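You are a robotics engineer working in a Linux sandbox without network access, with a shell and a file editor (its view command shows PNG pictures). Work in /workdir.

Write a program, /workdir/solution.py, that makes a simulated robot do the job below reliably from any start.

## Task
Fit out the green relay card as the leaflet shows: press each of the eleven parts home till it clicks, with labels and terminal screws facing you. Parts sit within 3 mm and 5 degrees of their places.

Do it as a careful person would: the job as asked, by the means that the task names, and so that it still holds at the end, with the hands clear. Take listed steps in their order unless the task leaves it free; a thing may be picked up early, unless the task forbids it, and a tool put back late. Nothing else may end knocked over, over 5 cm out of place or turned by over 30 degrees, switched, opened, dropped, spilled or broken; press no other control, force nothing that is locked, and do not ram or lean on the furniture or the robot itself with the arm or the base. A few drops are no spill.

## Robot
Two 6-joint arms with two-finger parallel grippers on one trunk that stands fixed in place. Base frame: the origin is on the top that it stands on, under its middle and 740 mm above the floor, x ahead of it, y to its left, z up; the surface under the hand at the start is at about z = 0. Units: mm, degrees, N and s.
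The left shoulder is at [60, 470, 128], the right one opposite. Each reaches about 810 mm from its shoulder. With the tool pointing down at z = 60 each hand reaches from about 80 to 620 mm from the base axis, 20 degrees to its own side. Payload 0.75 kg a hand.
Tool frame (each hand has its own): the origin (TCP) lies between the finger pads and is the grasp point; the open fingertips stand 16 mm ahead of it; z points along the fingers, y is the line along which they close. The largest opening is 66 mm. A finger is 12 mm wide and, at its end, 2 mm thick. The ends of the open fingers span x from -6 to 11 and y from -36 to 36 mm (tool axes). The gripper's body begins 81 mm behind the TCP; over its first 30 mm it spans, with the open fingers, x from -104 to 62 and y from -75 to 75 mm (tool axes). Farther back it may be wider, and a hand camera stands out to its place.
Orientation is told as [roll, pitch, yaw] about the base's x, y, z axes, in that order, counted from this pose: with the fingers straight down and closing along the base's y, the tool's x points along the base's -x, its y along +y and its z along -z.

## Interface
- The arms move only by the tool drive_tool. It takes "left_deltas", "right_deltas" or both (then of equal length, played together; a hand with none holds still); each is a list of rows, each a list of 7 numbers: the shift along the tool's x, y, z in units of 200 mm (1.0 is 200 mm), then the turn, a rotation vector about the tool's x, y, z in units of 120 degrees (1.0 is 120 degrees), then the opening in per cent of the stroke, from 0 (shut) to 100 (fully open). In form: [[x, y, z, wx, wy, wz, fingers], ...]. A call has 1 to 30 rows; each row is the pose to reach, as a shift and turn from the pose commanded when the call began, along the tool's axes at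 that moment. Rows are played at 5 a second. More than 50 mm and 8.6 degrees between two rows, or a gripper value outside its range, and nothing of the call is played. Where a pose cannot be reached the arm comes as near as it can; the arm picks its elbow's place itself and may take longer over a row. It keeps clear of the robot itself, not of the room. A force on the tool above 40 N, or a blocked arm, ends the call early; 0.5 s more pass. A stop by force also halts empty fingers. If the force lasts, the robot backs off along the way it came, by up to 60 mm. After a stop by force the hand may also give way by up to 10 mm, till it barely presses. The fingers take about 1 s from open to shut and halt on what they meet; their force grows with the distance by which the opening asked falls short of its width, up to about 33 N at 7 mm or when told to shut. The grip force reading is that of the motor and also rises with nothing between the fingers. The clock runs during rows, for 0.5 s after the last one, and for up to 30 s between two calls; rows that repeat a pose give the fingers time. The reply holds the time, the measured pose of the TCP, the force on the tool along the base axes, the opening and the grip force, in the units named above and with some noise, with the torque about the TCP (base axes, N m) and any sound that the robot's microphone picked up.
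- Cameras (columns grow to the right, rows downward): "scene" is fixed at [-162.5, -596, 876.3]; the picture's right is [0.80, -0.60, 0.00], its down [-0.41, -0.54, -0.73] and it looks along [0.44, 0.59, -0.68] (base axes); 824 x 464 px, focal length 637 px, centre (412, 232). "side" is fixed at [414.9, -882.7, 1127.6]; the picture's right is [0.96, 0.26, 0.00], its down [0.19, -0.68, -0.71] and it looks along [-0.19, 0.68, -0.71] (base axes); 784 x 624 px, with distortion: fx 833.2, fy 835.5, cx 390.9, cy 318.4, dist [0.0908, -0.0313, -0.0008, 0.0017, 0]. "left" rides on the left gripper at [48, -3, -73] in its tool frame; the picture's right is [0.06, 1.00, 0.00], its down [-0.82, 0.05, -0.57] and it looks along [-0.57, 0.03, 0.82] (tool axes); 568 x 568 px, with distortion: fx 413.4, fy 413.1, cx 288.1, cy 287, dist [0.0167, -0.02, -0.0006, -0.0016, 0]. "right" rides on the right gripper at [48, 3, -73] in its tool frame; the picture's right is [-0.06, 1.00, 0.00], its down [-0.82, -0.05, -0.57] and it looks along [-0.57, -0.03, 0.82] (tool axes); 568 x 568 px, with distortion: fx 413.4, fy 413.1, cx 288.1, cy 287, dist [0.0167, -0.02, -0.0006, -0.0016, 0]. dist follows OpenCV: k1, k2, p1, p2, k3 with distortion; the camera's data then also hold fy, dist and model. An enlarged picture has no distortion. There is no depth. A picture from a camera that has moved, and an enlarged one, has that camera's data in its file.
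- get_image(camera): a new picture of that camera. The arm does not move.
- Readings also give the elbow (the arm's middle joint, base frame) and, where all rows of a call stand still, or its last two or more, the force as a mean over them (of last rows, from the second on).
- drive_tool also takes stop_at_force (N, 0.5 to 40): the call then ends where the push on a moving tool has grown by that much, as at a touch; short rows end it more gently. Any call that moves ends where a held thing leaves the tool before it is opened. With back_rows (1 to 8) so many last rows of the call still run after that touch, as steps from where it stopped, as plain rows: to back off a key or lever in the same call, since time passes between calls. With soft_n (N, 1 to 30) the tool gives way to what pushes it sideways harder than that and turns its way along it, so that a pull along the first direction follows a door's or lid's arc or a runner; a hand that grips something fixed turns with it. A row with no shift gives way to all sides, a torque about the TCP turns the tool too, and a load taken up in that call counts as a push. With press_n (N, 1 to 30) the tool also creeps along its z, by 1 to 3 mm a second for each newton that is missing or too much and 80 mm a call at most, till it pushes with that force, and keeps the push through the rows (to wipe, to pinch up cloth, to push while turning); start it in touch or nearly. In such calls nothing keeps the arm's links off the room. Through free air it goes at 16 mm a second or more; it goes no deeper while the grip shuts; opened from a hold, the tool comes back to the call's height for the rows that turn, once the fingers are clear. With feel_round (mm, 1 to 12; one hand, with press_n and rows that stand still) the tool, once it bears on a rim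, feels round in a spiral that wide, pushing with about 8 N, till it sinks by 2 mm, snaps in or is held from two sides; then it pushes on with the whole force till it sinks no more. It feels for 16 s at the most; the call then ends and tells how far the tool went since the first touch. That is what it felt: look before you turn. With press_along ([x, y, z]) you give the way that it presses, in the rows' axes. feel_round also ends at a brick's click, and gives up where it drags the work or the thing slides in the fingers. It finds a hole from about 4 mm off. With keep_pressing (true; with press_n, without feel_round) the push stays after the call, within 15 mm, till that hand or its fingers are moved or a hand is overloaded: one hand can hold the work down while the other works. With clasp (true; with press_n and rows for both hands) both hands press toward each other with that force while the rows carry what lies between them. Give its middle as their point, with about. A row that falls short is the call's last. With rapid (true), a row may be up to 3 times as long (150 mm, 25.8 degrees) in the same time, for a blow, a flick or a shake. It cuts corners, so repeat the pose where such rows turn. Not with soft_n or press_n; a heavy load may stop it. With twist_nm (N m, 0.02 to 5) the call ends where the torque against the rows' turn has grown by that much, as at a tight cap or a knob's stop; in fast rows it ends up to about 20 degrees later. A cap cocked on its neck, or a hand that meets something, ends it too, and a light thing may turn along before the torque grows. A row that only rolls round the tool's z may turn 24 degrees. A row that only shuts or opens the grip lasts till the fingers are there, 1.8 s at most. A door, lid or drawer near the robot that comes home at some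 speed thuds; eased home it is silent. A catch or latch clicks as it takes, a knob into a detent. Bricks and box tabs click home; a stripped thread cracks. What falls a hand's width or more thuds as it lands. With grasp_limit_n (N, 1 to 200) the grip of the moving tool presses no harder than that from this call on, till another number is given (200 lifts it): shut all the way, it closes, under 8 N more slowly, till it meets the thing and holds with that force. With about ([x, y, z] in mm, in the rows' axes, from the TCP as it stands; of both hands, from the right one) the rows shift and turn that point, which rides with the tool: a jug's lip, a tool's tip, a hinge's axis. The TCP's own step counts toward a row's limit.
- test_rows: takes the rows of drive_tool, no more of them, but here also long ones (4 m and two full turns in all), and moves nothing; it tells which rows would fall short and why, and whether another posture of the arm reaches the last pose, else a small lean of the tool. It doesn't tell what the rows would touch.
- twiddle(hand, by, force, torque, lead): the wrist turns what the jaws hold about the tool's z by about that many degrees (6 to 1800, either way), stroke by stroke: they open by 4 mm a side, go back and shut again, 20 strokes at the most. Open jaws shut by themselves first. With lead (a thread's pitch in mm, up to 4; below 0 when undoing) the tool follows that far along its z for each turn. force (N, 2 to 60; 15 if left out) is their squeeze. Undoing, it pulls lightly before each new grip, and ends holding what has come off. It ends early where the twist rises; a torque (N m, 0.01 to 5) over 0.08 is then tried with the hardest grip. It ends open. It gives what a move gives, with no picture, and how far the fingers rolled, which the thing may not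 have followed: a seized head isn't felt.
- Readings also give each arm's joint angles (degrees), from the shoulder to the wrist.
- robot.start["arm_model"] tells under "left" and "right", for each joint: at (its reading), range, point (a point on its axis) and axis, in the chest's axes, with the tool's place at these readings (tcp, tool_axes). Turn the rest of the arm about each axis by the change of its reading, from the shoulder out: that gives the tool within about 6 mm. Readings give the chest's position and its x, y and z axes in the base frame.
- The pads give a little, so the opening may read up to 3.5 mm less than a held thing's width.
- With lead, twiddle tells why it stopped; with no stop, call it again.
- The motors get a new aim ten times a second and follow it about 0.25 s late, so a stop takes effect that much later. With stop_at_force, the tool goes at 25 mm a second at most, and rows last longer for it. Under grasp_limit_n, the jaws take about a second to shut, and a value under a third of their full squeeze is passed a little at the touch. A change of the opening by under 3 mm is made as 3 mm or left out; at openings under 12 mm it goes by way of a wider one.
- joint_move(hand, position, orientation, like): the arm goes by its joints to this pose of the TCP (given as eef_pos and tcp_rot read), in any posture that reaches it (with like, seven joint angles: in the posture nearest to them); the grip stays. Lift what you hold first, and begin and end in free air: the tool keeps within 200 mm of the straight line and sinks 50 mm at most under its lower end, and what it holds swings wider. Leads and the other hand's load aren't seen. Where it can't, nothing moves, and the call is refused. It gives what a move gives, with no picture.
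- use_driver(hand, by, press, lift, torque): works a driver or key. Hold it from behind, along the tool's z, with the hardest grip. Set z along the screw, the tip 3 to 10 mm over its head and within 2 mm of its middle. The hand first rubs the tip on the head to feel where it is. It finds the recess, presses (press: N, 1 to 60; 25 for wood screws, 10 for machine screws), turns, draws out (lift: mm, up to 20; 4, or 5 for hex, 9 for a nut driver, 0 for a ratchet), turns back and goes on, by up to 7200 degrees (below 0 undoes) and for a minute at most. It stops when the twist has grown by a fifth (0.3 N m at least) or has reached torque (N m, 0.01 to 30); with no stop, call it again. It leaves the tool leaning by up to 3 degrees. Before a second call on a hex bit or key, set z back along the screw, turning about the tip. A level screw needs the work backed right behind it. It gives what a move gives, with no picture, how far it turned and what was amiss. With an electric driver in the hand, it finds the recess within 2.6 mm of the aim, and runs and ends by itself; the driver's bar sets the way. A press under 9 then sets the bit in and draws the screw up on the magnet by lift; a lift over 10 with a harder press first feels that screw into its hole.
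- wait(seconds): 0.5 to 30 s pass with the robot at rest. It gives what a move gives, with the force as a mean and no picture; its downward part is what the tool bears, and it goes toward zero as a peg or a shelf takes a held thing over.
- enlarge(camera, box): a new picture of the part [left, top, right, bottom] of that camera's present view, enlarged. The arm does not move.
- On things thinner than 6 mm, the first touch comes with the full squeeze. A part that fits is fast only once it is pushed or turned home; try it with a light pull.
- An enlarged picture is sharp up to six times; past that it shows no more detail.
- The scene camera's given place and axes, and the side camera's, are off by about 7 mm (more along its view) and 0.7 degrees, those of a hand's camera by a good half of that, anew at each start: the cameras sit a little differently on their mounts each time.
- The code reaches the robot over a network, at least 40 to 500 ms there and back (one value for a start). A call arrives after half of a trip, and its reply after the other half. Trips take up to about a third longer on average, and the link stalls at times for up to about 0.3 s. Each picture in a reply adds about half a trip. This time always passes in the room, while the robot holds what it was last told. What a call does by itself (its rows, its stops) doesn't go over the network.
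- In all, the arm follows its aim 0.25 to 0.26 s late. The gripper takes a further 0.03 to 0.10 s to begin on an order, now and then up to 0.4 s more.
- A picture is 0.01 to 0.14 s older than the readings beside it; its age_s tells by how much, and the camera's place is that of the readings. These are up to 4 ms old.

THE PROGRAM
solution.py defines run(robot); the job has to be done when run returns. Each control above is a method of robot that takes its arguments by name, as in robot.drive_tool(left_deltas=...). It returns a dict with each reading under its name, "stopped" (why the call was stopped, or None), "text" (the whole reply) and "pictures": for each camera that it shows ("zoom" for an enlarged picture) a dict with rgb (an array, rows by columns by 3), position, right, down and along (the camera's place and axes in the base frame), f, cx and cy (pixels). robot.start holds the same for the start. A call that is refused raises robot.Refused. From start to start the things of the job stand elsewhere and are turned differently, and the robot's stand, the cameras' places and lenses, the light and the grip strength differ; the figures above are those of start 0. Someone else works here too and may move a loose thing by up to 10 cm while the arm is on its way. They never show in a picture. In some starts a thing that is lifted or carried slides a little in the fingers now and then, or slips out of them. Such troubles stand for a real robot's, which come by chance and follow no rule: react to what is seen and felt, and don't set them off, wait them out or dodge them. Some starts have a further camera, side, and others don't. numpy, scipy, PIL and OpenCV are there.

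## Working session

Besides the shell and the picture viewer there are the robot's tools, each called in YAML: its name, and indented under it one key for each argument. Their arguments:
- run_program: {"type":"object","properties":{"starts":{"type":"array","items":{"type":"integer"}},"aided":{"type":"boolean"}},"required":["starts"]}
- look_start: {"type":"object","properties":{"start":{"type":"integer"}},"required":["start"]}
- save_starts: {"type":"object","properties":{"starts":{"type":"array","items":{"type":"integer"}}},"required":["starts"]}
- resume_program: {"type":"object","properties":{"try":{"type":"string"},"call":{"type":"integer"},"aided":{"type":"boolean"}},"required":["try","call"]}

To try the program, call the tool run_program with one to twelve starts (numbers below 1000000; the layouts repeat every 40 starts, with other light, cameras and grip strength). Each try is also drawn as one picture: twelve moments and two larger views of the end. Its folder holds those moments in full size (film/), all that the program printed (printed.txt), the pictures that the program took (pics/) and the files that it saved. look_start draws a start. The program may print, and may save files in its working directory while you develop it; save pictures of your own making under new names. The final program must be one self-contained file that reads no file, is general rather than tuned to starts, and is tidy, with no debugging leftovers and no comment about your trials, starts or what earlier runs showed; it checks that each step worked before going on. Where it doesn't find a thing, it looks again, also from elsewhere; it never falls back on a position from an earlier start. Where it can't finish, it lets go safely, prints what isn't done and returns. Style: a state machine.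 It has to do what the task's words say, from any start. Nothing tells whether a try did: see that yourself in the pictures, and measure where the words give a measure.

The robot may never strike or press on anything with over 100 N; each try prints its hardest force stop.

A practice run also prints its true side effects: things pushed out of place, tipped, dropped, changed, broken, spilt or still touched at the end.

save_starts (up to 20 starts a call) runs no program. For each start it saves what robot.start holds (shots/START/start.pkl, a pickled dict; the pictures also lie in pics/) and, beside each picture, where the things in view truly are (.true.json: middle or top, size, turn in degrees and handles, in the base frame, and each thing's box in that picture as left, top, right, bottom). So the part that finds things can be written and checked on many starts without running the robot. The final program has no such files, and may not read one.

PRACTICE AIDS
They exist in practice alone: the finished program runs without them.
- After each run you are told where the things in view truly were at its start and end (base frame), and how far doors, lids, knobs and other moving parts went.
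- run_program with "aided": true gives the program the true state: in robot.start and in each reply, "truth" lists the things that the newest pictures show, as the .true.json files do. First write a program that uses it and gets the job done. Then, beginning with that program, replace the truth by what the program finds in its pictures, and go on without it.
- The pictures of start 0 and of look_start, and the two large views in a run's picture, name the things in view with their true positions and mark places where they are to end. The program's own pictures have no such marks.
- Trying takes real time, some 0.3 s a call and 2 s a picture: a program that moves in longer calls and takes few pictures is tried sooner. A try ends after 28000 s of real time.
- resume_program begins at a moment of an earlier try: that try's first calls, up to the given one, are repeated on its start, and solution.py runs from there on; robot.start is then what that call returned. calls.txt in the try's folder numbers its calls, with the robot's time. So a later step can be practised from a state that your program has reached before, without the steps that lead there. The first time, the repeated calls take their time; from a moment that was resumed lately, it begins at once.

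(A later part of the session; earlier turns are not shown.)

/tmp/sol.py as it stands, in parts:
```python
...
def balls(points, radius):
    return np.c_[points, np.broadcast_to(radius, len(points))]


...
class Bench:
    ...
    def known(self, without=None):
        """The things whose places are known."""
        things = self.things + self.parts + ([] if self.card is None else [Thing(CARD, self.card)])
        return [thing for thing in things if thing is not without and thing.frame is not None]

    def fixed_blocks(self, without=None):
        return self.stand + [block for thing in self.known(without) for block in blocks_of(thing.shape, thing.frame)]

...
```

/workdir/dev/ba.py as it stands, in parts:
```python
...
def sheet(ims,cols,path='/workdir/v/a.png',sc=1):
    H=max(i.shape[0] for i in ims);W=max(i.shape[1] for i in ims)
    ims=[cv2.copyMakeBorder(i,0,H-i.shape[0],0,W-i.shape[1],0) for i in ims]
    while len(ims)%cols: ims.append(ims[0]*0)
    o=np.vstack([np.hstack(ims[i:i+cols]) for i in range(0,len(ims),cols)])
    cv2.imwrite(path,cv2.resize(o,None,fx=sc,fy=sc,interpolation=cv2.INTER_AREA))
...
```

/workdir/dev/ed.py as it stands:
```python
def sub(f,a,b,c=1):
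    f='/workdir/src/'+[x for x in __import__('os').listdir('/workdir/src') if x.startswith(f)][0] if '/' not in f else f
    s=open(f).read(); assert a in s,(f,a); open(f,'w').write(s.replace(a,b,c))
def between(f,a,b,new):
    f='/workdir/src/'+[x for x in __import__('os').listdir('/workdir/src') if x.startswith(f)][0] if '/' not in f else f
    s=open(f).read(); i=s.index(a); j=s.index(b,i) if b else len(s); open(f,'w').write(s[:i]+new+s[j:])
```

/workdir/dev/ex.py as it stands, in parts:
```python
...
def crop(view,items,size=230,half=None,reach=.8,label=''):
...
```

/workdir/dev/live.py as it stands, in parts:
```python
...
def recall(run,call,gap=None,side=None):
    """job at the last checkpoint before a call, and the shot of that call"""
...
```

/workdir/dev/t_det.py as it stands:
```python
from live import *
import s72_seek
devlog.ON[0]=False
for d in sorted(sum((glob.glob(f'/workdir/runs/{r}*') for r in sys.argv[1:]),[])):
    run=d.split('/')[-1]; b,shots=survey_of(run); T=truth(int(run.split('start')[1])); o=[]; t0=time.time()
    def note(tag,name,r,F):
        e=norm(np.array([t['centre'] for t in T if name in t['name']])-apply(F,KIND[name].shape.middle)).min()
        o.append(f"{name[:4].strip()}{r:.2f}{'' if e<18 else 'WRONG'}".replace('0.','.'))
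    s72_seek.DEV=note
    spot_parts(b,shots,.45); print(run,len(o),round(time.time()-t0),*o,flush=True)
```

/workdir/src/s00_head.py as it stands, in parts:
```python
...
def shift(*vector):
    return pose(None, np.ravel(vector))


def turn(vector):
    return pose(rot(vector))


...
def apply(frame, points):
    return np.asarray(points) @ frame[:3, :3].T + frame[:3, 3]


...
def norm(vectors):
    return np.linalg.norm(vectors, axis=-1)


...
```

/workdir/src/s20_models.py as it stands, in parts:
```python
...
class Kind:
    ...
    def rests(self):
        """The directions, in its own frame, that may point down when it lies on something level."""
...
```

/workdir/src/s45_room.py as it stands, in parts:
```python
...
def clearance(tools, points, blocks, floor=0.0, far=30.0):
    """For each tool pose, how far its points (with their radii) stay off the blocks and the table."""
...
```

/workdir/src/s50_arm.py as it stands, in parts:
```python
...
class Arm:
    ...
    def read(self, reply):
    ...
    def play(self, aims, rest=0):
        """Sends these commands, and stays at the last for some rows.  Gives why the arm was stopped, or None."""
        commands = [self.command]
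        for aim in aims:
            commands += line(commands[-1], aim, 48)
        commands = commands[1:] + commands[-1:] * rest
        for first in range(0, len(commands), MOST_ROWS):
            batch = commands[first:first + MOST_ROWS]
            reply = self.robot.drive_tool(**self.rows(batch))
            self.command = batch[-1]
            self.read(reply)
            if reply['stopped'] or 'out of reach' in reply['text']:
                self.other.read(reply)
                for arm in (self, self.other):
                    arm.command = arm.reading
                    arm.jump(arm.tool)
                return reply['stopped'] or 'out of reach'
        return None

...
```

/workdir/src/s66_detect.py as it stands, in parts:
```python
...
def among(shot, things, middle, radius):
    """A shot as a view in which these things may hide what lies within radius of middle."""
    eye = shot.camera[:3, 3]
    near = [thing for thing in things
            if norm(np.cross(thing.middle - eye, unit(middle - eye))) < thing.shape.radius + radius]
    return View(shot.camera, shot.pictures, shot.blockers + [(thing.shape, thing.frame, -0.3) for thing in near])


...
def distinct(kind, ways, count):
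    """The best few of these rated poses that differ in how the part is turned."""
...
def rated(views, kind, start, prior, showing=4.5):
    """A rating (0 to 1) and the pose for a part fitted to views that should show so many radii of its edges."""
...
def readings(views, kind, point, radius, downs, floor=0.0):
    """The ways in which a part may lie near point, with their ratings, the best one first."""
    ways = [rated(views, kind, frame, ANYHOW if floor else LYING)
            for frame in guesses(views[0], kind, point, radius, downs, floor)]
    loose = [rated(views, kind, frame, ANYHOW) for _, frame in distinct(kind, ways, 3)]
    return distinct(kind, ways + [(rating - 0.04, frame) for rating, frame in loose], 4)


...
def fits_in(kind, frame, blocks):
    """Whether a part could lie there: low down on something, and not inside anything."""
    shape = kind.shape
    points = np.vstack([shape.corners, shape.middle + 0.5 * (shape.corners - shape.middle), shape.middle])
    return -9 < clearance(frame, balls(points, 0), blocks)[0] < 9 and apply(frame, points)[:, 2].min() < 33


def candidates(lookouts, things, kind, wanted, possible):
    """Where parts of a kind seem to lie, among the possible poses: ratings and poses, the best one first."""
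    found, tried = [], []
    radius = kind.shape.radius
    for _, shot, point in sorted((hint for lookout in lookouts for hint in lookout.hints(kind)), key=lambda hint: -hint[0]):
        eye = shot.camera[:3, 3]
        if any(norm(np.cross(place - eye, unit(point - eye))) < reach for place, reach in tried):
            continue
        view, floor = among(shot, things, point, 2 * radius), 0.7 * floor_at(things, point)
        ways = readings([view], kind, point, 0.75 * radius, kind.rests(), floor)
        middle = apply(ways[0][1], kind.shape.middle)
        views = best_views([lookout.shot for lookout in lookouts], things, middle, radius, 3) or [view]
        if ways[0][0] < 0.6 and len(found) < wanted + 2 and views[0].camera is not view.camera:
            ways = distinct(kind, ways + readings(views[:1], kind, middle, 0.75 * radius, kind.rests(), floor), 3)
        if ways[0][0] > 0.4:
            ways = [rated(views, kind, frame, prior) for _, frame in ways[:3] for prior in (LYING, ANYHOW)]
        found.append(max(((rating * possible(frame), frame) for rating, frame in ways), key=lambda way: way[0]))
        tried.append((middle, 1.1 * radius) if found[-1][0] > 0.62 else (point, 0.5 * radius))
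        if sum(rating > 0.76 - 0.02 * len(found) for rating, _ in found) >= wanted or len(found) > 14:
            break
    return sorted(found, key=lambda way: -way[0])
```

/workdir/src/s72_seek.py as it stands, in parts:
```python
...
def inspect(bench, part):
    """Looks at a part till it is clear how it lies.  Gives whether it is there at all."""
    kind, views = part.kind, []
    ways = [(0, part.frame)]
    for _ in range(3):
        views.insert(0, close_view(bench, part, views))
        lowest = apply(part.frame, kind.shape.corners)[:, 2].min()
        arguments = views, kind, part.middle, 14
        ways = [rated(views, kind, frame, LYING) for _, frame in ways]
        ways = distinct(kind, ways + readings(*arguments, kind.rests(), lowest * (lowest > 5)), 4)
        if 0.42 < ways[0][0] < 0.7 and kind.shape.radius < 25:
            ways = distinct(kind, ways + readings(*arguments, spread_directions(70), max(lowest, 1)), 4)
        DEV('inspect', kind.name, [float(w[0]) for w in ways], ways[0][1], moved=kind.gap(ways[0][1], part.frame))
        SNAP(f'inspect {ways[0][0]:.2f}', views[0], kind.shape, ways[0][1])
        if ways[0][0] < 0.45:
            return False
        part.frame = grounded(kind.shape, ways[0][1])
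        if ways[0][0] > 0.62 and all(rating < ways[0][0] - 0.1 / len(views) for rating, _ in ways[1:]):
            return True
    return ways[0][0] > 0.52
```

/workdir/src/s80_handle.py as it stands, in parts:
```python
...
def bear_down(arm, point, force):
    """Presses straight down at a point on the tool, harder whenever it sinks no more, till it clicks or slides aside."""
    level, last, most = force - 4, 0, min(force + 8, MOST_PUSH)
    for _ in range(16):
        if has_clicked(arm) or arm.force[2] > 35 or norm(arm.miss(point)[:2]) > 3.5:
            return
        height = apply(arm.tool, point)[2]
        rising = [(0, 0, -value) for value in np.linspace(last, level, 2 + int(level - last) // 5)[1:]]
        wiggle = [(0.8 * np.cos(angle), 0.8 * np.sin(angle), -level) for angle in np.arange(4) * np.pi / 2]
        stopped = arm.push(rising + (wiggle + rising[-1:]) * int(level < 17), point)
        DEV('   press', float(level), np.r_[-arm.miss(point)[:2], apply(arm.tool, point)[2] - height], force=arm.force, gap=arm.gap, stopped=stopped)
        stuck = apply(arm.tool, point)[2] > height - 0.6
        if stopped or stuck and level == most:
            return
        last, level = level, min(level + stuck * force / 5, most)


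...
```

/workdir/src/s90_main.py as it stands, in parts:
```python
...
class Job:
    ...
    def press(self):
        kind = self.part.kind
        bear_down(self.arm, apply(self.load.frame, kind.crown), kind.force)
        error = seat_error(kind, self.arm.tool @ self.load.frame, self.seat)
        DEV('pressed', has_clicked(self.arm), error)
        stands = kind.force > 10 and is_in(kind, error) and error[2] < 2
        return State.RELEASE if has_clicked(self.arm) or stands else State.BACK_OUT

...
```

View /workdir/v/a.png

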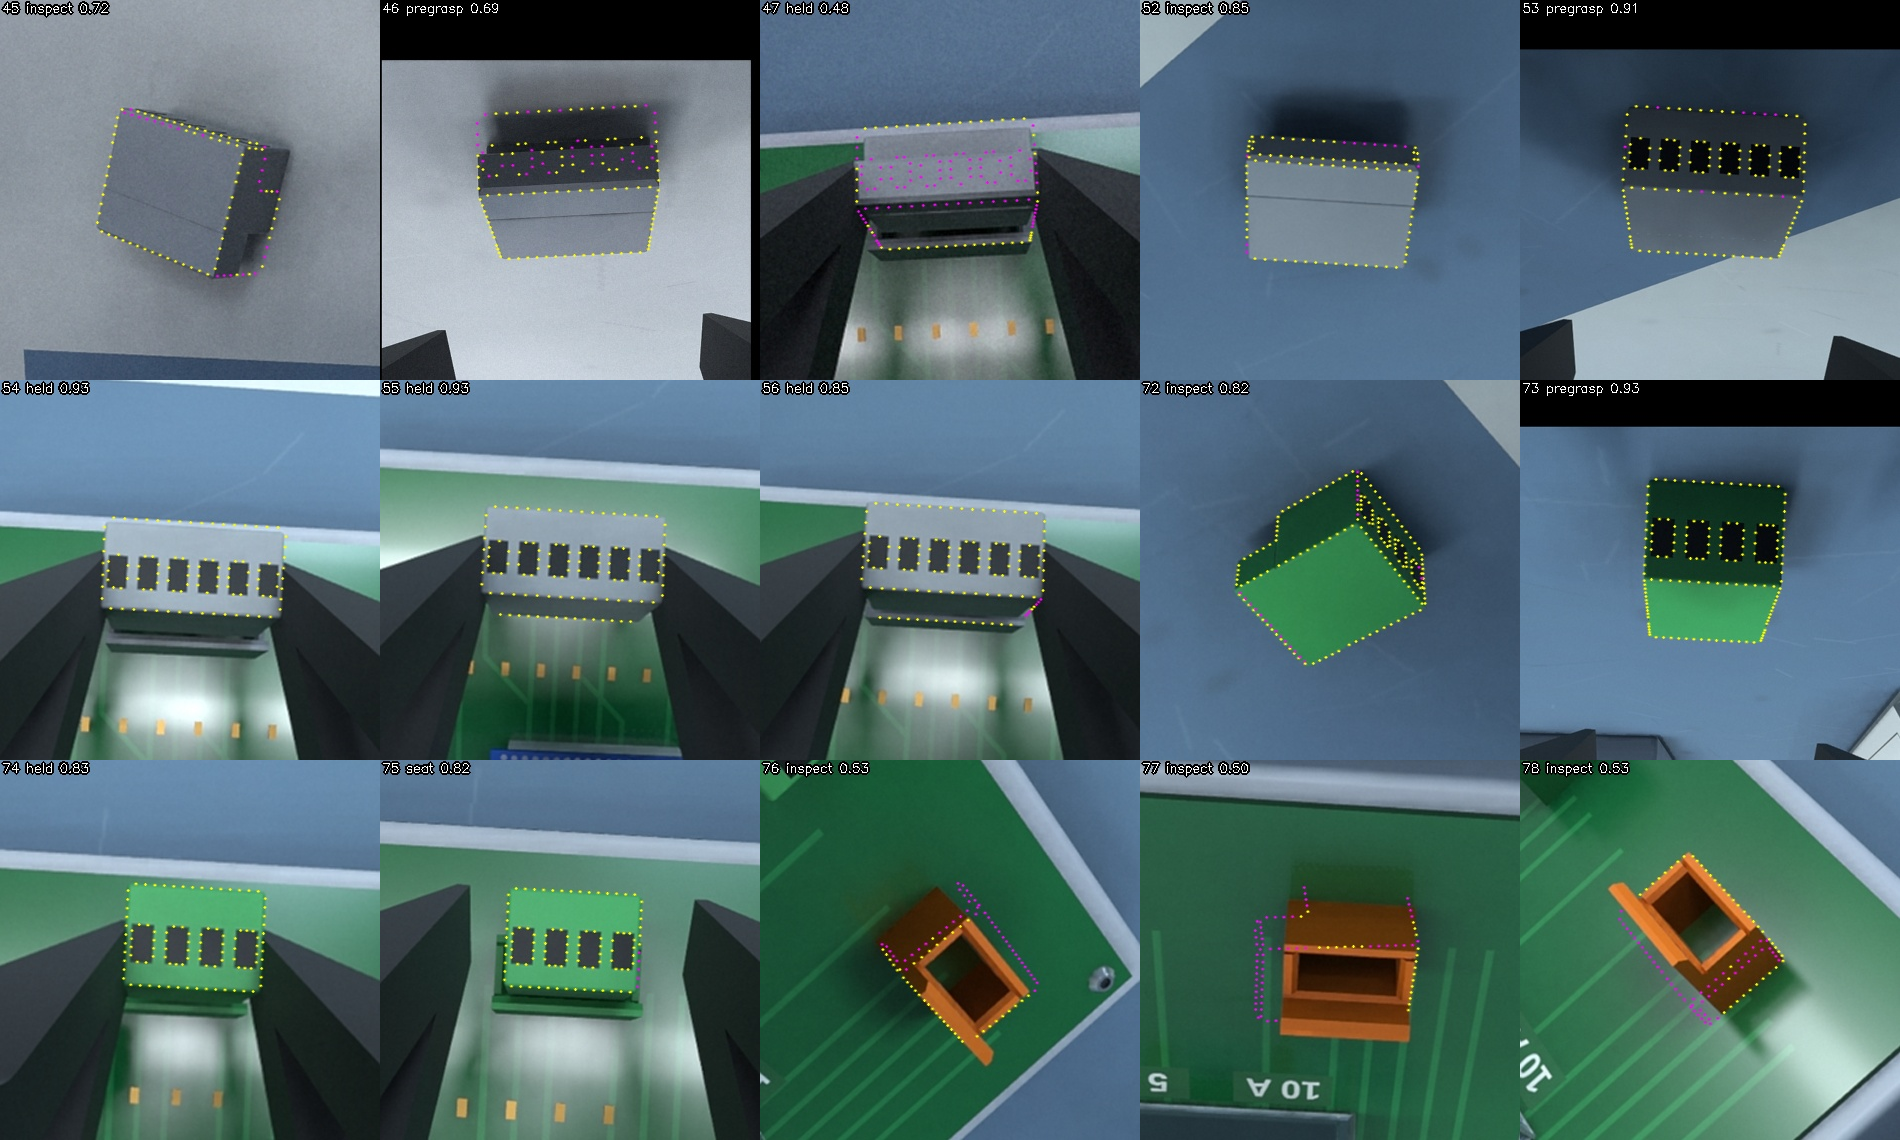

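```bash
cd /workdir/dev; cat ../src/s45_room.py ../src/s60_motion.py | grep -v "^$"; cat > _e.py <<'E'
from ed import *
sub('s66',"""    loose = [rated(views, kind, frame, ANYHOW) for _, frame in distinct(kind, ways, 3)]
""","""    best = max(ways, key=lambda way: way[0])[1]
    centre = shift(apply(best, kind.shape.middle))
    if kind.keyed:
        ways.append(rated(views, kind, centre @ turn(EZ * np.pi) @ inv(centre) @ best, ANYHOW if floor else LYING))
    loose = [rated(views, kind, frame, ANYHOW) for _, frame in distinct(kind, ways, 3)]
""")
between('s66',"    points = np.vstack([shape.corners, shape.middle + 0.5","def candidates",'''    points = np.vstack([shape.corners, shape.middle + 0.5 * (shape.corners - shape.middle)])
    core = balls([shape.middle], min(*(shape.high - shape.middle), 7.5))
    return (-9 < clearance(frame, balls(points, 0), blocks)[0] < 9 and clearance(frame, core, blocks)[0] > -6
            and apply(frame, points)[:, 2].min() < 33)


''')
sub('s72',"""        if ways[0][0] < 0.45:
            return False""","""        if ways[0][0] < 0.45 or not fits_in(kind, ways[0][1], bench.fixed_blocks(part)):
            return False""")
sub('s80',"arm.force[2] > 35","norm(arm.force) > 35")
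sub('s90',"and error[2] < 2","and error[2] < 3.5")
sub('s50',"""                self.other.read(reply)
""","""                DEV('STOP', [row for row in reply['text'].splitlines() if 'reach' in row])
                self.other.read(reply)
""")
E
python _e.py; cat > t_i.py <<'E'
from live import *
devlog.ON[0]=False
run,call=sys.argv[1],int(sys.argv[2])
job,s=recall(run,call); p=job.part; k=p.kind
v=among(s,job.bench.known(p),p.middle,k.shape.radius+30)
W=readings([v],k,p.middle,14,k.rests(),0); print(p.middle,[(round(r,2),apply(F,k.shape.middle)) for r,F in W])
ba.sheet([crop(v,[(k.shape,F)],300,label=f'{r:.2f}') for r,F in W],4,sc=1)
E
python t_i.py 036_start142 400
```

```text
from s25_hand import *
# ---------------------------------------------------------------- obstacles
@dataclass
class Block:
    """A box about a frame's origin, grown by rounding across that frame's z."""
    frame: np.ndarray
    half: np.ndarray
    rounding: float = 0.0
    def distance(self, points):
        beyond = np.abs(apply(inv(self.frame), points)) - self.half
        across = norm(np.maximum(beyond[:, :2], 0)) + np.minimum(beyond[:, :2].max(1), 0) - self.rounding
        return (np.hypot(np.maximum(across, 0), np.maximum(beyond[:, 2], 0))
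                + np.minimum(np.maximum(across, beyond[:, 2]), 0))
def blocks_of(shape, frame):
    """A block round each solid of a shape, but for the slight ones."""
    bounds = [(solid.rings.min((0, 1)), solid.rings.max((0, 1))) for solid in shape.solids]
    return [Block(frame @ shift((low + high) / 2), (high - low) / 2) for low, high in bounds
            if (high - low).min() > 0.5 and (high - low).max() > 4.5]
def rod(start, end, radius):
    start, end = np.array(start, float), np.array(end, float)
    along = unit(end - start)
    across = unit(np.cross(along, (0.36, 0.8, 0.48)))
    return Block(pose(np.c_[across, np.cross(along, across), along], (start + end) / 2),
                 EZ * norm(end - start) / 2, radius)
def clearance(tools, points, blocks, floor=0.0, far=30.0):
    """For each tool pose, how far its points (with their radii) stay off the blocks and the table."""
    tools = np.reshape(tools, (-1, 4, 4))
    placed = (points[:, :3] @ np.swapaxes(tools[:, :3, :3], 1, 2) + tools[:, None, :3, 3]).reshape(-1, 3)
    radii = np.tile(points[:, 3], len(tools))
    room = np.minimum(placed[:, 2] - floor - radii, far)
    x, y, z = placed.T.copy()
    for block in blocks:
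        reach = np.abs(block.frame[:3, :3]) @ (block.half + block.rounding * (EX + EY)) + far + points[:, 3].max()
        middle = block.frame[:3, 3]
        near = np.flatnonzero((z < middle[2] + reach[2]) & (np.abs(x - middle[0]) < reach[0])
                              & (np.abs(y - middle[1]) < reach[1]))
        if len(near):
            room[near] = np.minimum(room[near], block.distance(placed[near]) - radii[near])
    return room.reshape(len(tools), len(points)).min(1)
from s45_room import *
from s55_calib import *
# ---------------------------------------------------------------- finding a way
JOINT_MARGIN = np.array([8, 5, 24, 70, 8, 10]) * DEG
LEAST_WRIST_BEND = 14 * DEG
WAY_ROOM = 17.0
def slack(arm, joints):
    """How far joint angles stay inside the range that is used; below zero where they do not."""
    low, high = arm.linkage.limits.T + (JOINT_MARGIN, -JOINT_MARGIN)
    low[4], high[2] = LEAST_WRIST_BEND, 168 * DEG
    return np.nan_to_num(np.minimum(joints - low, high - joints).min(-1), nan=-1)
def lifted(arm, tool, points, level):
    """Poses that raise the lowest point to level: straight up while the arm reaches, then by the shoulder."""
    rise = level - (apply(tool, points[:, :3])[:, 2] - points[:, 3]).min()
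    poses = [tool]
    while rise > 0.1:
        step = min(rise, 10 + 10 * len(poses), 35)
        higher = shift(0, 0, step) @ poses[-1]
        if slack(arm, arm.linkage.solve(higher)) < -2 * DEG:
            reach = norm((poses[-1][:3, 3] - arm.linkage.shoulder)[:2])
            higher = arm.linkage.tool(arm.linkage.solve(poses[-1]) - np.eye(6)[1] * step / max(reach, 200))
        poses.append(higher)
        rise -= step
    return poses
def sweep(arm, start, goal):
    """Poses from start to goal with all joints turning evenly, gentle at both ends."""
    first, last = arm.linkage.solve(start), arm.linkage.solve(goal)
    probes = [arm.linkage.tool(first + (last - first) * share) for share in np.linspace(0, 1, 7)]
    steps = np.array([apart(a, b) for a, b in zip(probes, probes[1:])]) / (44, 6.5 * DEG)
    length = np.r_[0, np.cumsum(steps.max(1) + 1e-6)]
    strides = np.r_[0.4, np.ones(int(length[-1] + 0.1)), 0.5, 0.1]
    shares = np.interp(np.cumsum(strides) / strides.sum() * length[-1], length, np.linspace(0, 1, 7))
    return [arm.linkage.tool(first + (last - first) * share) for share in shares]
def home_pose(arm):
    return pose(tool_axes(0), arm.linkage.shoulder * (1, 1, 0) + (230, 0, 230))
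def route(arm, goal, points, blocks):
    """A clear way for the hand (its points) to goal: up, across and down."""
    start = arm.tool
    first, last = arm.linkage.solve(start), arm.linkage.solve(goal)
    drawn_in = arm.linkage.solve(home_pose(arm))
    drawn_in[[0, 5]] = (first + last)[[0, 5]] / 2
    ways = []
    for by_way_of in ([], [arm.linkage.tool(drawn_in)]):
        for level in (WAY_ROOM + 5, 50, 70, 90, 130, 190):
            up, down = lifted(arm, start, points, level), lifted(arm, goal, points, level)[::-1]
            stops = [up[-1], *by_way_of, down[0]]
            across = [step for a, b in zip(stops, stops[1:]) for step in sweep(arm, a, b)]
            dense = [step for a, b in zip([up[-1]] + across, across) for step in line(a, b, 16)]
            room = clearance(dense, points, blocks).min()
            ways.append((room, up[1:] + across + down[1:]))
            if room >= WAY_ROOM:
                return ways[-1][1]
    room, way = max(ways, key=lambda entry: entry[0])
    if room < min(4, clearance(start, points, blocks)[0] - 1):
        raise Trouble('there is no clear way')
    return way
def outlooks(arm, targets, distance, slants, rolls=8):
    """Tool poses in reach whose camera sees a target between the fingers, slanted that far from above."""
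    sight = unit(np.array([-0.5, 0, 0.87]))
    level = rot(EY * np.arcsin(-sight[0]))
    leans = [rot(np.array([np.cos(a), np.sin(a), 0]) * slant * DEG)
             for slant in slants for a in np.arange(8 if slant else 1) * np.pi / 4]
    axes = np.array([lean @ tool_axes(yaw) @ level for lean in leans for yaw in np.arange(rolls) * 2 * np.pi / rolls])
    targets = np.reshape(targets, (-1, 1, 3))
    tools = np.tile(np.eye(4), (len(targets), len(axes), 1, 1))
    tools[..., :3, :3], tools[..., :3, 3] = axes, targets - axes @ (arm.mount[:3, 3] + distance * sight)
    tools = tools.reshape(-1, 4, 4)
    return tools[slack(arm, arm.linkage.solve(tools)) > 0]
[  98.75 -200.59    8.11] [(np.float64(0.74), array([  88.8 , -197.48,    6.66])), (np.float64(0.72), array([  88.56, -197.25,    6.88])), (np.float64(0.43), array([ 103.83, -206.83,    7.87])), (np.float64(0.43), array([ 111.72, -169.76,   14.63]))]
```

```bash
cd /workdir; ls; ls dev; wc -l src/*.py; cat solution.py; ls runs | tail -20
```

```text
dev
pics
runs
shots
solution.py
src
start0
v
__pycache__
_e.py
an1.py
an2.py
an3.py
an4.py
an5.py
an6.py
an7.py
ba.py
ba_card.py
ba_finger.py
ba_parts.py
base0.py
base1.py
build.py
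cache
cal0.pkl
card.pkl
ed.py
ex.py
good_034.py
hover1.pkl
ins.sh
lg.sh
live.py
ov.py
pano.py
pl.sh
self.pkl
sol_built.py
stub.py
t_b.py
t_ck.py
t_dbg.py
t_det.py
t_furn.py
t_held.py
t_i.py
t_m.py
t_mosaic.py
t_mount.py
t_odd.py
t_plan.py
t_refit.py
t_sag.py
t_self.py
t_self2.py
t_sheet.py
t_show.py
tile.py
tr.sh
tri.py
xs.py
    16 src/devlog.py
    84 src/s00_head.py
   188 src/s10_shape.py
   202 src/s20_models.py
    52 src/s25_hand.py
   339 src/s30_vision.py
    74 src/s40_kin.py
    49 src/s45_room.py
   209 src/s50_arm.py
    67 src/s55_calib.py
    83 src/s60_motion.py
    86 src/s65_find.py
   187 src/s66_detect.py
   151 src/s70_bench.py
   142 src/s72_seek.py
   206 src/s75_plan.py
   225 src/s80_handle.py
   180 src/s90_main.py
  2540 total
import sys; sys.path.insert(0,'/workdir/dev')
import live
def run(robot): live.go(robot)
030_start74
031_start66
032_start66
033_start66
034_start56
034_start59
034_start70
034_start74
035_start106
035_start117
036_start121
036_start123
036_start125
036_start128
036_start129
036_start133
036_start135
036_start138
036_start142
036_start159
```

```bash
cd /workdir; wc -c src/*.py; cat dev/build.py; cd dev; timeout 500 python t_det.py 036_start142 2>&1 | tail -30
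```

```text
  1029 src/devlog.py
  2041 src/s00_head.py
  9429 src/s10_shape.py
  8940 src/s20_models.py
  2215 src/s25_hand.py
 18353 src/s30_vision.py
  3567 src/s40_kin.py
  2258 src/s45_room.py
 10377 src/s50_arm.py
  3426 src/s55_calib.py
  3975 src/s60_motion.py
  3883 src/s65_find.py
 10493 src/s66_detect.py
  7505 src/s70_bench.py
  7010 src/s72_seek.py
 10687 src/s75_plan.py
 10638 src/s80_handle.py
  6953 src/s90_main.py
122779 total
import glob,re,sys
out=[]
for f in sorted(glob.glob('/workdir/src/s[0-9]*.py')):
    lines=[l for l in open(f).read().split('\n') if not re.match(r'from (s\d\d_\w+|devlog) import|\s*(DEV|SNAP)\(',l)]
    out.append('\n'.join(lines).strip('\n'))
s='\n\n\n'.join(out)+'\n'
s=s.replace('Rotation\n\n\ncv2','Rotation\n\ncv2')
open(sys.argv[1] if len(sys.argv)>1 else '/workdir/solution.py','w').write(s)
compile(s,'solution','exec'); print(len(s.split('\n')),'lines')
036_start142 11 59 proc.71 time.69 rela.75 rela.74 rela.57 gree.69 oran.54 red.61 beig.64 grey.78 fuse.75
```

View /workdir/v/a.png

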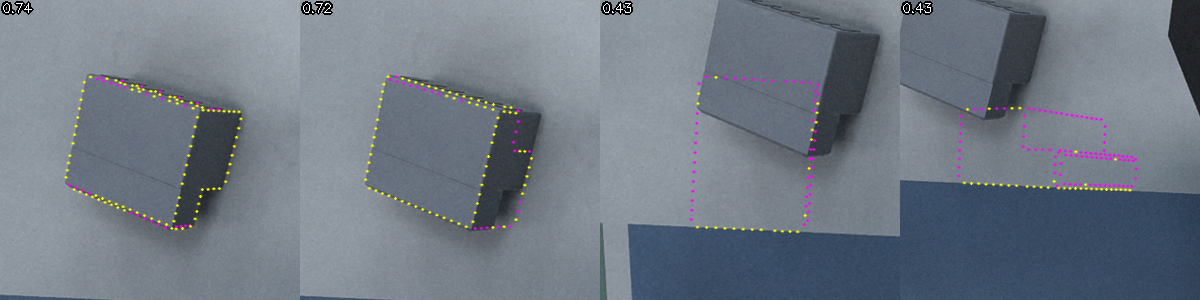

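run_program:
  starts: [160,162,164,166,167,170,171,172,174,177,180,181]

```text
start 160: the simulator could not run this start; take another

start 162: the program ran to its end; ended at 994 s after 494 calls; force stops 0; side effects: none; picture: runs/037_start162/film.png
truly, at the start (base frame, mm): plug-in relay middle [178.0, 347.0, 21.0], turned 97.0 degrees; plug-in relay middle [293.0, 402.0, 21.0], turned -2.0 degrees; plug-in relay middle [403.0, 330.0, 21.0], turned -60.0 degrees; timer module middle [209.0, 435.0, 24.0], turned 101.0 degrees; processor module middle [308.0, 307.0, 11.0], turned 7.0 degrees; orange terminal block middle [382.0, -172.0, 12.0], turned 96.0 degrees; green terminal block middle [425.0, 28.0, 8.0], turned 157.0 degrees; grey terminal block middle [457.0, 245.0, 12.0], turned 44.0 degrees; red fuse middle [128.0, -50.0, 3.0], turned 113.0 degrees; beige fuse middle [445.0, 92.0, 3.0], turned -148.0 degrees; fuse cover middle [120.0, 82.0, 16.0], turned 21.0 degrees; clogged element middle [440.0, -390.0, 18.0], turned 90.0 degrees; leaflet middle [591.0, -510.0, 133.0], turned -90.0 degrees; scrap tray middle [330.0, -315.0, 15.0], turned -90.0 degrees; leaflet middle [598.0, 106.0, 133.0], turned -91.0 degrees; parts holder middle [360.0, -85.0, 7.0], turned -90.0 degrees
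truly, at the end (base frame, mm): plug-in relay middle [360.0, 149.0, 41.0], turned -90.0 degrees; plug-in relay middle [360.0, 207.0, 41.0], turned -90.0 degrees; plug-in relay middle [360.0, 33.0, 41.0], turned -90.0 degrees; timer module middle [360.0, 91.0, 44.0], turned -90.0 degrees; processor module middle [302.0, 65.0, 27.0], turned -90.0 degrees; orange terminal block middle [239.0, 205.0, 31.0], turned -91.0 degrees; green terminal block middle [239.0, 140.0, 31.0], turned -90.0 degrees; grey terminal block middle [239.0, 55.0, 31.0], turned -90.0 degrees; red fuse middle [302.0, 195.0, 31.0], turned -90.0 degrees; beige fuse middle [302.0, 169.0, 31.0], turned -90.0 degrees; fuse cover middle [302.0, 182.0, 32.0], turned -90.0 degrees; clogged element middle [440.0, -390.0, 18.0], turned 90.0 degrees; scrap tray middle [330.0, -315.0, 15.0], turned -90.0 degrees; leaflet middle [591.0, -510.0, 133.0], turned -90.0 degrees; parts holder middle [360.0, -85.0, 7.0], turned -90.0 degrees
fuse cover: it no longer lies as it did
fuse cover: it is not where it was thought to be
All eleven parts are home.

start 164: the simulator could not run this start; take another

start 166: the simulator could not run this start; take another

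start 167: the program ran to its end; ended at 894 s after 515 calls; force stops 0; side effects: none; picture: runs/037_start167/film.png
truly, at the start (base frame, mm): plug-in relay middle [350.0, 297.0, 21.0], turned 140.0 degrees; plug-in relay middle [340.0, 372.0, 21.0], turned -109.0 degrees; plug-in relay middle [113.0, 184.0, 21.0], turned 46.0 degrees; timer module middle [376.0, 202.0, 24.0], turned 123.0 degrees; processor module middle [157.0, 319.0, 11.0], turned -60.0 degrees; orange terminal block middle [367.0, -285.0, 12.0], turned -39.0 degrees; green terminal block middle [95.0, 48.0, 8.0], turned 158.0 degrees; grey terminal block middle [373.0, 19.0, 12.0], turned 168.0 degrees; red fuse middle [141.0, -16.0, 3.0], turned 164.0 degrees; beige fuse middle [380.0, 87.0, 3.0], turned 115.0 degrees; fuse cover middle [134.0, -147.0, 16.0], turned 124.0 degrees; clogged element middle [390.0, -440.0, 18.0], turned 90.0 degrees; leaflet middle [541.0, -560.0, 133.0], turned -90.0 degrees; scrap tray middle [280.0, -365.0, 15.0], turned -90.0 degrees; leaflet middle [548.0, 109.0, 133.0], turned -89.0 degrees; parts holder middle [310.0, -135.0, 7.0], turned -90.0 degrees
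truly, at the end (base frame, mm): plug-in relay middle [310.0, 99.0, 41.0], turned -90.0 degrees; plug-in relay middle [310.0, -17.0, 41.0], turned -90.0 degrees; plug-in relay middle [310.0, 157.0, 41.0], turned -90.0 degrees; timer module middle [310.0, 41.0, 44.0], turned -90.0 degrees; processor module middle [252.0, 15.0, 27.0], turned -90.0 degrees; orange terminal block middle [189.0, 155.0, 31.0], turned -90.0 degrees; green terminal block middle [189.0, 90.0, 31.0], turned -90.0 degrees; grey terminal block middle [189.0, 5.0, 31.0], turned -90.0 degrees; red fuse middle [252.0, 145.0, 31.0], turned -90.0 degrees; beige fuse middle [252.0, 119.0, 31.0], turned -90.0 degrees; fuse cover middle [252.0, 132.0, 32.0], turned 90.0 degrees; clogged element middle [390.0, -440.0, 18.0], turned 90.0 degrees; scrap tray middle [280.0, -365.0, 15.0], turned -90.0 degrees; leaflet middle [541.0, -560.0, 133.0], turned -90.0 degrees; parts holder middle [310.0, -135.0, 7.0], turned -90.0 degrees
orange terminal block: it no longer lies as it did
orange terminal block: it is not where it was thought to be
All eleven parts are home.

start 170: the simulator could not run this start; take another

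start 171: the simulator could not run this start; take another

start 172: the simulator could not run this start; take another

start 174: the simulator could not run this start; take another

start 177: the program ran to its end; ended at 1101 s after 561 calls; force stops 1, the hardest at 42 N; side effects: none; picture: runs/037_start177/film.png
truly, at the start (base frame, mm): plug-in relay middle [407.0, 166.0, 21.0], turned 43.0 degrees; plug-in relay middle [237.0, 284.0, 21.0], turned -7.0 degrees; plug-in relay middle [86.0, 312.0, 21.0], turned -176.0 degrees; timer module middle [342.0, 326.0, 24.0], turned 47.0 degrees; processor module middle [412.0, 373.0, 11.0], turned 7.0 degrees; orange terminal block middle [67.0, -108.0, 12.0], turned 111.0 degrees; green terminal block middle [190.0, -119.0, 8.0], turned 113.0 degrees; grey terminal block middle [325.0, 240.0, 12.0], turned -31.0 degrees; red fuse middle [357.0, 22.0, 3.0], turned -1.0 degrees; beige fuse middle [470.0, -210.0, 3.0], turned -159.0 degrees; fuse cover middle [347.0, -222.0, 16.0], turned -35.0 degrees; parts holder middle [310.0, -135.0, 7.0], turned -90.0 degrees; leaflet middle [553.0, 88.0, 133.0], turned -90.0 degrees; scrap tray middle [280.0, -365.0, 15.0], turned -90.0 degrees
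truly, at the end (base frame, mm): plug-in relay middle [310.0, 99.0, 41.0], turned -90.0 degrees; plug-in relay middle [310.0, -17.0, 41.0], turned -90.0 degrees; plug-in relay middle [310.0, 157.0, 41.0], turned -90.0 degrees; timer module middle [310.0, 41.0, 44.0], turned -90.0 degrees; processor module middle [252.0, 15.0, 27.0], turned -90.0 degrees; orange terminal block middle [189.0, 155.0, 31.0], turned -90.0 degrees; green terminal block middle [189.0, 90.0, 31.0], turned -90.0 degrees; grey terminal block middle [189.0, 5.0, 31.0], turned -90.0 degrees; red fuse middle [252.0, 145.0, 31.0], turned -90.0 degrees; beige fuse middle [252.0, 119.0, 31.0], turned 90.0 degrees; fuse cover middle [252.0, 132.0, 32.0], turned -90.0 degrees; clogged element middle [390.0, -440.0, 18.0], turned 90.0 degrees; scrap tray middle [280.0, -365.0, 15.0], turned -90.0 degrees; leaflet middle [541.0, -560.0, 133.0], turned -90.0 degrees; parts holder middle [310.0, -135.0, 7.0], turned -90.0 degrees
relay: the hand was stopped on its way: stopped in row 10 (left hand): the held thing left the tool; the commanded pose is now the measured one
green terminal block: the hand may not go where it would take it
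All eleven parts are home.

start 180: the simulator could not run this start; take another

start 181: the program ran to its end; ended at 1373 s after 738 calls; force stops 0; side effects: none; picture: runs/037_start181/film.png
truly, at the start (base frame, mm): plug-in relay middle [131.0, 114.0, 21.0], turned 66.0 degrees; plug-in relay middle [155.0, 240.0, 21.0], turned 87.0 degrees; plug-in relay middle [225.0, 313.0, 21.0], turned -7.0 degrees; timer module middle [298.0, 356.0, 24.0], turned 97.0 degrees; processor module middle [314.0, 239.0, 11.0], turned -55.0 degrees; orange terminal block middle [116.0, -133.0, 12.0], turned -9.0 degrees; green terminal block middle [450.0, -189.0, 8.0], turned -84.0 degrees; grey terminal block middle [199.0, -144.0, 12.0], turned 13.0 degrees; red fuse middle [459.0, -138.0, 3.0], turned -22.0 degrees; beige fuse middle [364.0, -29.0, 3.0], turned -25.0 degrees; fuse cover middle [254.0, -244.0, 16.0], turned 171.0 degrees; leaflet middle [518.0, 142.0, 133.0], turned -92.0 degrees; parts holder middle [338.0, -165.0, 7.0], turned -80.0 degrees; scrap tray middle [280.0, -365.0, 15.0], turned -90.0 degrees; clogged element middle [390.0, -440.0, 18.0], turned 90.0 degrees
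truly, at the end (base frame, mm): plug-in relay middle [310.0, 157.0, 41.0], turned -90.0 degrees; plug-in relay middle [310.0, -17.0, 41.0], turned -90.0 degrees; plug-in relay middle [310.0, 99.0, 41.0], turned -90.0 degrees; timer module middle [310.0, 41.0, 44.0], turned -90.0 degrees; processor module middle [252.0, 15.0, 27.0], turned -90.0 degrees; orange terminal block middle [189.0, 155.0, 31.0], turned -90.0 degrees; green terminal block middle [189.0, 90.0, 31.0], turned -90.0 degrees; grey terminal block middle [189.0, 5.0, 31.0], turned -90.0 degrees; red fuse middle [252.0, 145.0, 31.0], turned -90.0 degrees; beige fuse middle [252.0, 119.0, 31.0], turned 90.0 degrees; fuse cover middle [252.0, 132.0, 32.0], turned -90.0 degrees; clogged element middle [390.0, -440.0, 18.0], turned 90.0 degrees; scrap tray middle [280.0, -365.0, 15.0], turned -90.0 degrees; leaflet middle [548.0, -564.0, 133.0], turned -92.0 degrees; parts holder middle [338.0, -165.0, 7.0], turned -80.0 degrees; leaflet middle [518.0, 142.0, 133.0], turned -92.0 degrees
processor module: it does not go into its socket
red fuse: it has slid too far in the fingers
red fuse: it no longer lies as it did
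red fuse: it is not where it was thought to be
red fuse: the hand was stopped on its way: stopped in row 28 (left hand): the held thing left the tool; the commanded pose is now the measured one
All eleven parts are home.
```

```bash
cd /workdir; ls -d runs/037*; df -h /workdir /tmp | cat; free -m; du -sh runs; for d in runs/037*; do echo $d $(ls $d | wc -l) $(wc -l < $d/calls.txt 2>/dev/null); done; ps aux --sort=-rss | head -5 | cut -c1-200
```

```text
runs/037_start160
runs/037_start162
runs/037_start164
runs/037_start166
runs/037_start167
runs/037_start170
runs/037_start171
runs/037_start172
runs/037_start174
runs/037_start177
runs/037_start180
runs/037_start181
Filesystem      Size  Used Avail Use% Mounted on
/dev/vda        252G   11G   71G  14% /
/dev/vda        252G   11G   71G  14% /
               total        used        free      shared  buff/cache   available
Mem:            3984         361        2951          13         905        3623
Swap:              0           0           0
9.1G	runs
runs/037_start160 7
runs/037_start162 165 494
runs/037_start164 7
runs/037_start166 7
runs/037_start167 173 515
runs/037_start170 7
runs/037_start171 8
runs/037_start172 7
runs/037_start174 7
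runs/037_start177 179 561
runs/037_start180 7
runs/037_start181 223 738
USER       PID %CPU %MEM    VSZ   RSS TTY      STAT START   TIME COMMAND
root         1  0.6  0.3  66392 14244 ?        S<Ll 09:18   3:06 /process_api --firecracker-init --addr 0.0.0.0:2024 --max-ws-buffer-size 32768 --block-local-connections --log-vsock-port 5002 --contro
agent    30969  0.0  0.1   7112  4220 ?        R    17:14   0:00 ps aux --sort=-rss
agent    30900  0.0  0.0   6172  3372 ?        S    17:14   0:00 bash /dev/fd/3bash: runs/037_start160/calls.txt: No such file or directory
bash: runs/037_start164/calls.txt: No such file or directory
bash: runs/037_start166/calls.txt: No such file or directory
bash: runs/037_start170/calls.txt: No such file or directory
bash: runs/037_start171/calls.txt: No such file or directory
bash: runs/037_start172/calls.txt: No such file or directory
bash: runs/037_start174/calls.txt: No such file or directory
bash: runs/037_start180/calls.txt: No such file or directory
```

```bash
cd /workdir; for s in 160 164 166 170 171 172 174 180; do d=runs/037_start$s; echo == $d; ls -la --time-style=full-iso $d | tail -n +4 | awk '{print $5,$7,$9}' | cut -c1-60 | tr '\n' ';'; echo; ls $d/pics | wc -l; done; cat src/devlog.py; cat dev/live.py | head -40
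```

```text
== runs/037_start160
4096 16:26:22.668616912 .link;1943644 16:24:08.541478178 ck0.pkl;23 16:24:08.542737889 log.txt;3330 16:26:22.720616914 looks.txt;4096 16:26:22.667116742 pics;6613 16:26:18.644616742 plays.txt;0 16:24:08.094551419 printed.txt;89 16:24:07.583919614 solution.py;
40
== runs/037_start164
4096 16:26:45.332617868 .link;1943644 16:24:38.459215967 ck0.pkl;23 16:24:38.460183028 log.txt;3112 16:26:45.400617870 looks.txt;4096 16:26:45.322846647 pics;6202 16:26:40.816617677 plays.txt;0 16:24:38.067740757 printed.txt;89 16:24:37.506915696 solution.py;
38
== runs/037_start166
4096 16:25:56.790608924 .link;1943644 16:23:41.406779900 ck0.pkl;357 16:26:43.712617799 log.txt;3323 16:25:56.812615821 looks.txt;4096 16:25:56.789591883 pics;6622 16:25:53.160615667 plays.txt;0 16:23:40.988149621 printed.txt;89 16:23:40.469274610 solution.py;
40
== runs/037_start170
4096 16:25:47.732615438 .link;1943644 16:23:40.265513304 ck0.pkl;654 16:41:31.820655258 log.txt;3316 16:25:47.748615439 looks.txt;4096 16:25:47.723837119 pics;6614 16:25:43.976615280 plays.txt;0 16:23:39.836610044 printed.txt;89 16:23:39.302418595 solution.py;
40
== runs/037_start171
4096 16:27:34.808619954 .link;1943644 16:24:07.440611208 ck0.pkl;1947916 16:25:09.112461812 ck31.pkl;111 16:25:09.112461812 log.txt;4358 16:40:29.180652616 looks.txt;4096 16:27:29.172619717 pics;8566 16:26:49.080618026 plays.txt;34 16:25:09.104613809 printed.txt;89 16:24:06.411265465 solution.py;
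50
== runs/037_start172
4096 16:26:37.156617523 .link;1943644 16:24:39.871061307 ck0.pkl;443 16:42:01.888656526 log.txt;3317 16:26:37.204617525 looks.txt;4096 16:26:37.144259167 pics;6595 16:26:33.208617356 plays.txt;0 16:24:39.500970462 printed.txt;89 16:24:38.959958855 solution.py;
40
== runs/037_start174
4096 16:26:13.488616524 .link;1943644 16:24:06.644611174 ck0.pkl;168 16:41:30.296655194 log.txt;3309 16:26:13.536616526 looks.txt;4096 16:26:13.483895434 pics;6615 16:26:09.584616360 plays.txt;0 16:24:06.114479822 printed.txt;89 16:24:05.595423691 solution.py;
40
== runs/037_start180
4096 16:26:29.620617205 .link;1943644 16:24:07.168611196 ck0.pkl;23 16:24:07.170867418 log.txt;3339 16:26:29.660617207 looks.txt;4096 16:26:29.610741569 pics;6633 16:26:25.520617032 plays.txt;0 16:24:06.656444220 printed.txt;89 16:24:06.037734258 solution.py;
40
import numpy as np,time,cv2
T0=time.time(); N=[0]; ON=[True]; CALLS=[0]
def fmt(v):
    if isinstance(v,np.ndarray) or isinstance(v,(list,tuple)) and v and isinstance(v[0],(float,np.floating)):
        v=np.array(v,float)
        if v.shape==(4,4): v=np.r_[v[:3,3],cv2.Rodrigues(v[:3,:3].copy())[0].ravel()]
        if v.shape==(6,): v=v*[1,1,1,57.3,57.3,57.3]; return '['+' '.join(f'{x:.1f}' for x in v[:3])+' | '+' '.join(f'{x:.1f}' for x in v[3:])+']'
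        return '['+' '.join(f'{x:.2f}' if abs(x)<2 else f'{x:.1f}' for x in v.ravel())+']'
    return f'{v:.2f}' if isinstance(v,(float,np.floating)) else str(v)
def DEV(*a,**k):
    if ON[0]:
        with open('log.txt','a') as f: print(f'{time.time()-T0:4.0f} #{CALLS[0]}',*map(fmt,a),*(f'{n}={fmt(v)}' for n,v in k.items()),file=f)
def SNAP(tag,view,shape,frame):
    if not ON[0]: return
    import ex
    N[0]+=1; cv2.imwrite(f'x{N[0]:03d}_{tag.split()[0]}.jpg',ex.crop(view,[(shape,frame)],380,half=1.35*shape.radius+8,label=f'{N[0]} {tag}')); DEV('   snap',N[0],tag)
import sys; sys.path[:0]=['/workdir/dev']
import ex
from ex import *
from s90_main import *
import traceback
def save(job):
    r=job.setbacks; job.setbacks=None; checkpoint(job); job.setbacks=r
def go(robot,resume=None,until=None,tweak=None,most=12,each=5):
    if resume is None:
        r=Counted(robot,0); job=Job(r)
    elif isinstance(resume[0],int):
        b=rebuilt(resume[0]); job=Job.__new__(Job); attach(robot,b,resume[1]); b.refuted=[]
        job.__dict__.update(bench=b,state=State.CHOOSE,waiting=list(b.parts),part=None,seat=None,last_seen=None,arm=None,move=None,load=None,failures=[],picks=0,presses=0,mishaps=0)
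    else:
        job=restore(*resume); attach(robot,job.bench,resume[1])
    job.setbacks=(Trouble,robot.Refused)
    if tweak: tweak(job)
    try:
        while job.state is not State.DONE and not (until and until(job)):
            save(job); job.step()
            if job.state is State.RECOVER:
                most-=1
                if job.mishaps>=each and job.part: job.mishaps=max(job.mishaps,MOST_MISHAPS)
                if most<0: DEV('ABORT'); break
        save(job)
    except Exception:
        DEV(traceback.format_exc()); print(traceback.format_exc())
def true(arm,name):
    o=arm.robot.get_image(camera=arm.side); t=o['truth']
    if isinstance(t,dict): t=t.get('things') or [x for v in t.values() for x in (v['things'] if isinstance(v,dict) else v)]
    return ' '.join(f"T{x['centre']} yaw {x['yaw']} tilt {x['tilt']}" for x in t if name in x['name'])
def load(robot,run,n):
    job=restore(run,n); attach(robot,job.bench,n); job.setbacks=(Trouble,robot.Refused); return job
import glob,json,re
def recall(run,call,gap=None,side=None):
    """job at the last checkpoint before a call, and the shot of that call"""
    d=f'/workdir/runs/{run}'; calls=[int(l.split()[0]) for l in open(d+'/calls.txt') if 'enlarge' in l]
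    files=sorted(glob.glob(d+'/pics/*_zoom.png'),key=lambda f:int(f.split('/')[-1].split('_')[0])); f=dict(zip(calls[::-1],files[::-1]))[call]
    job=restore(run,max(n for n in (int(re.findall(r'ck(\d+)',c)[0]) for c in glob.glob(d+'/ck*.pkl')) if n<call))
    info={}
```

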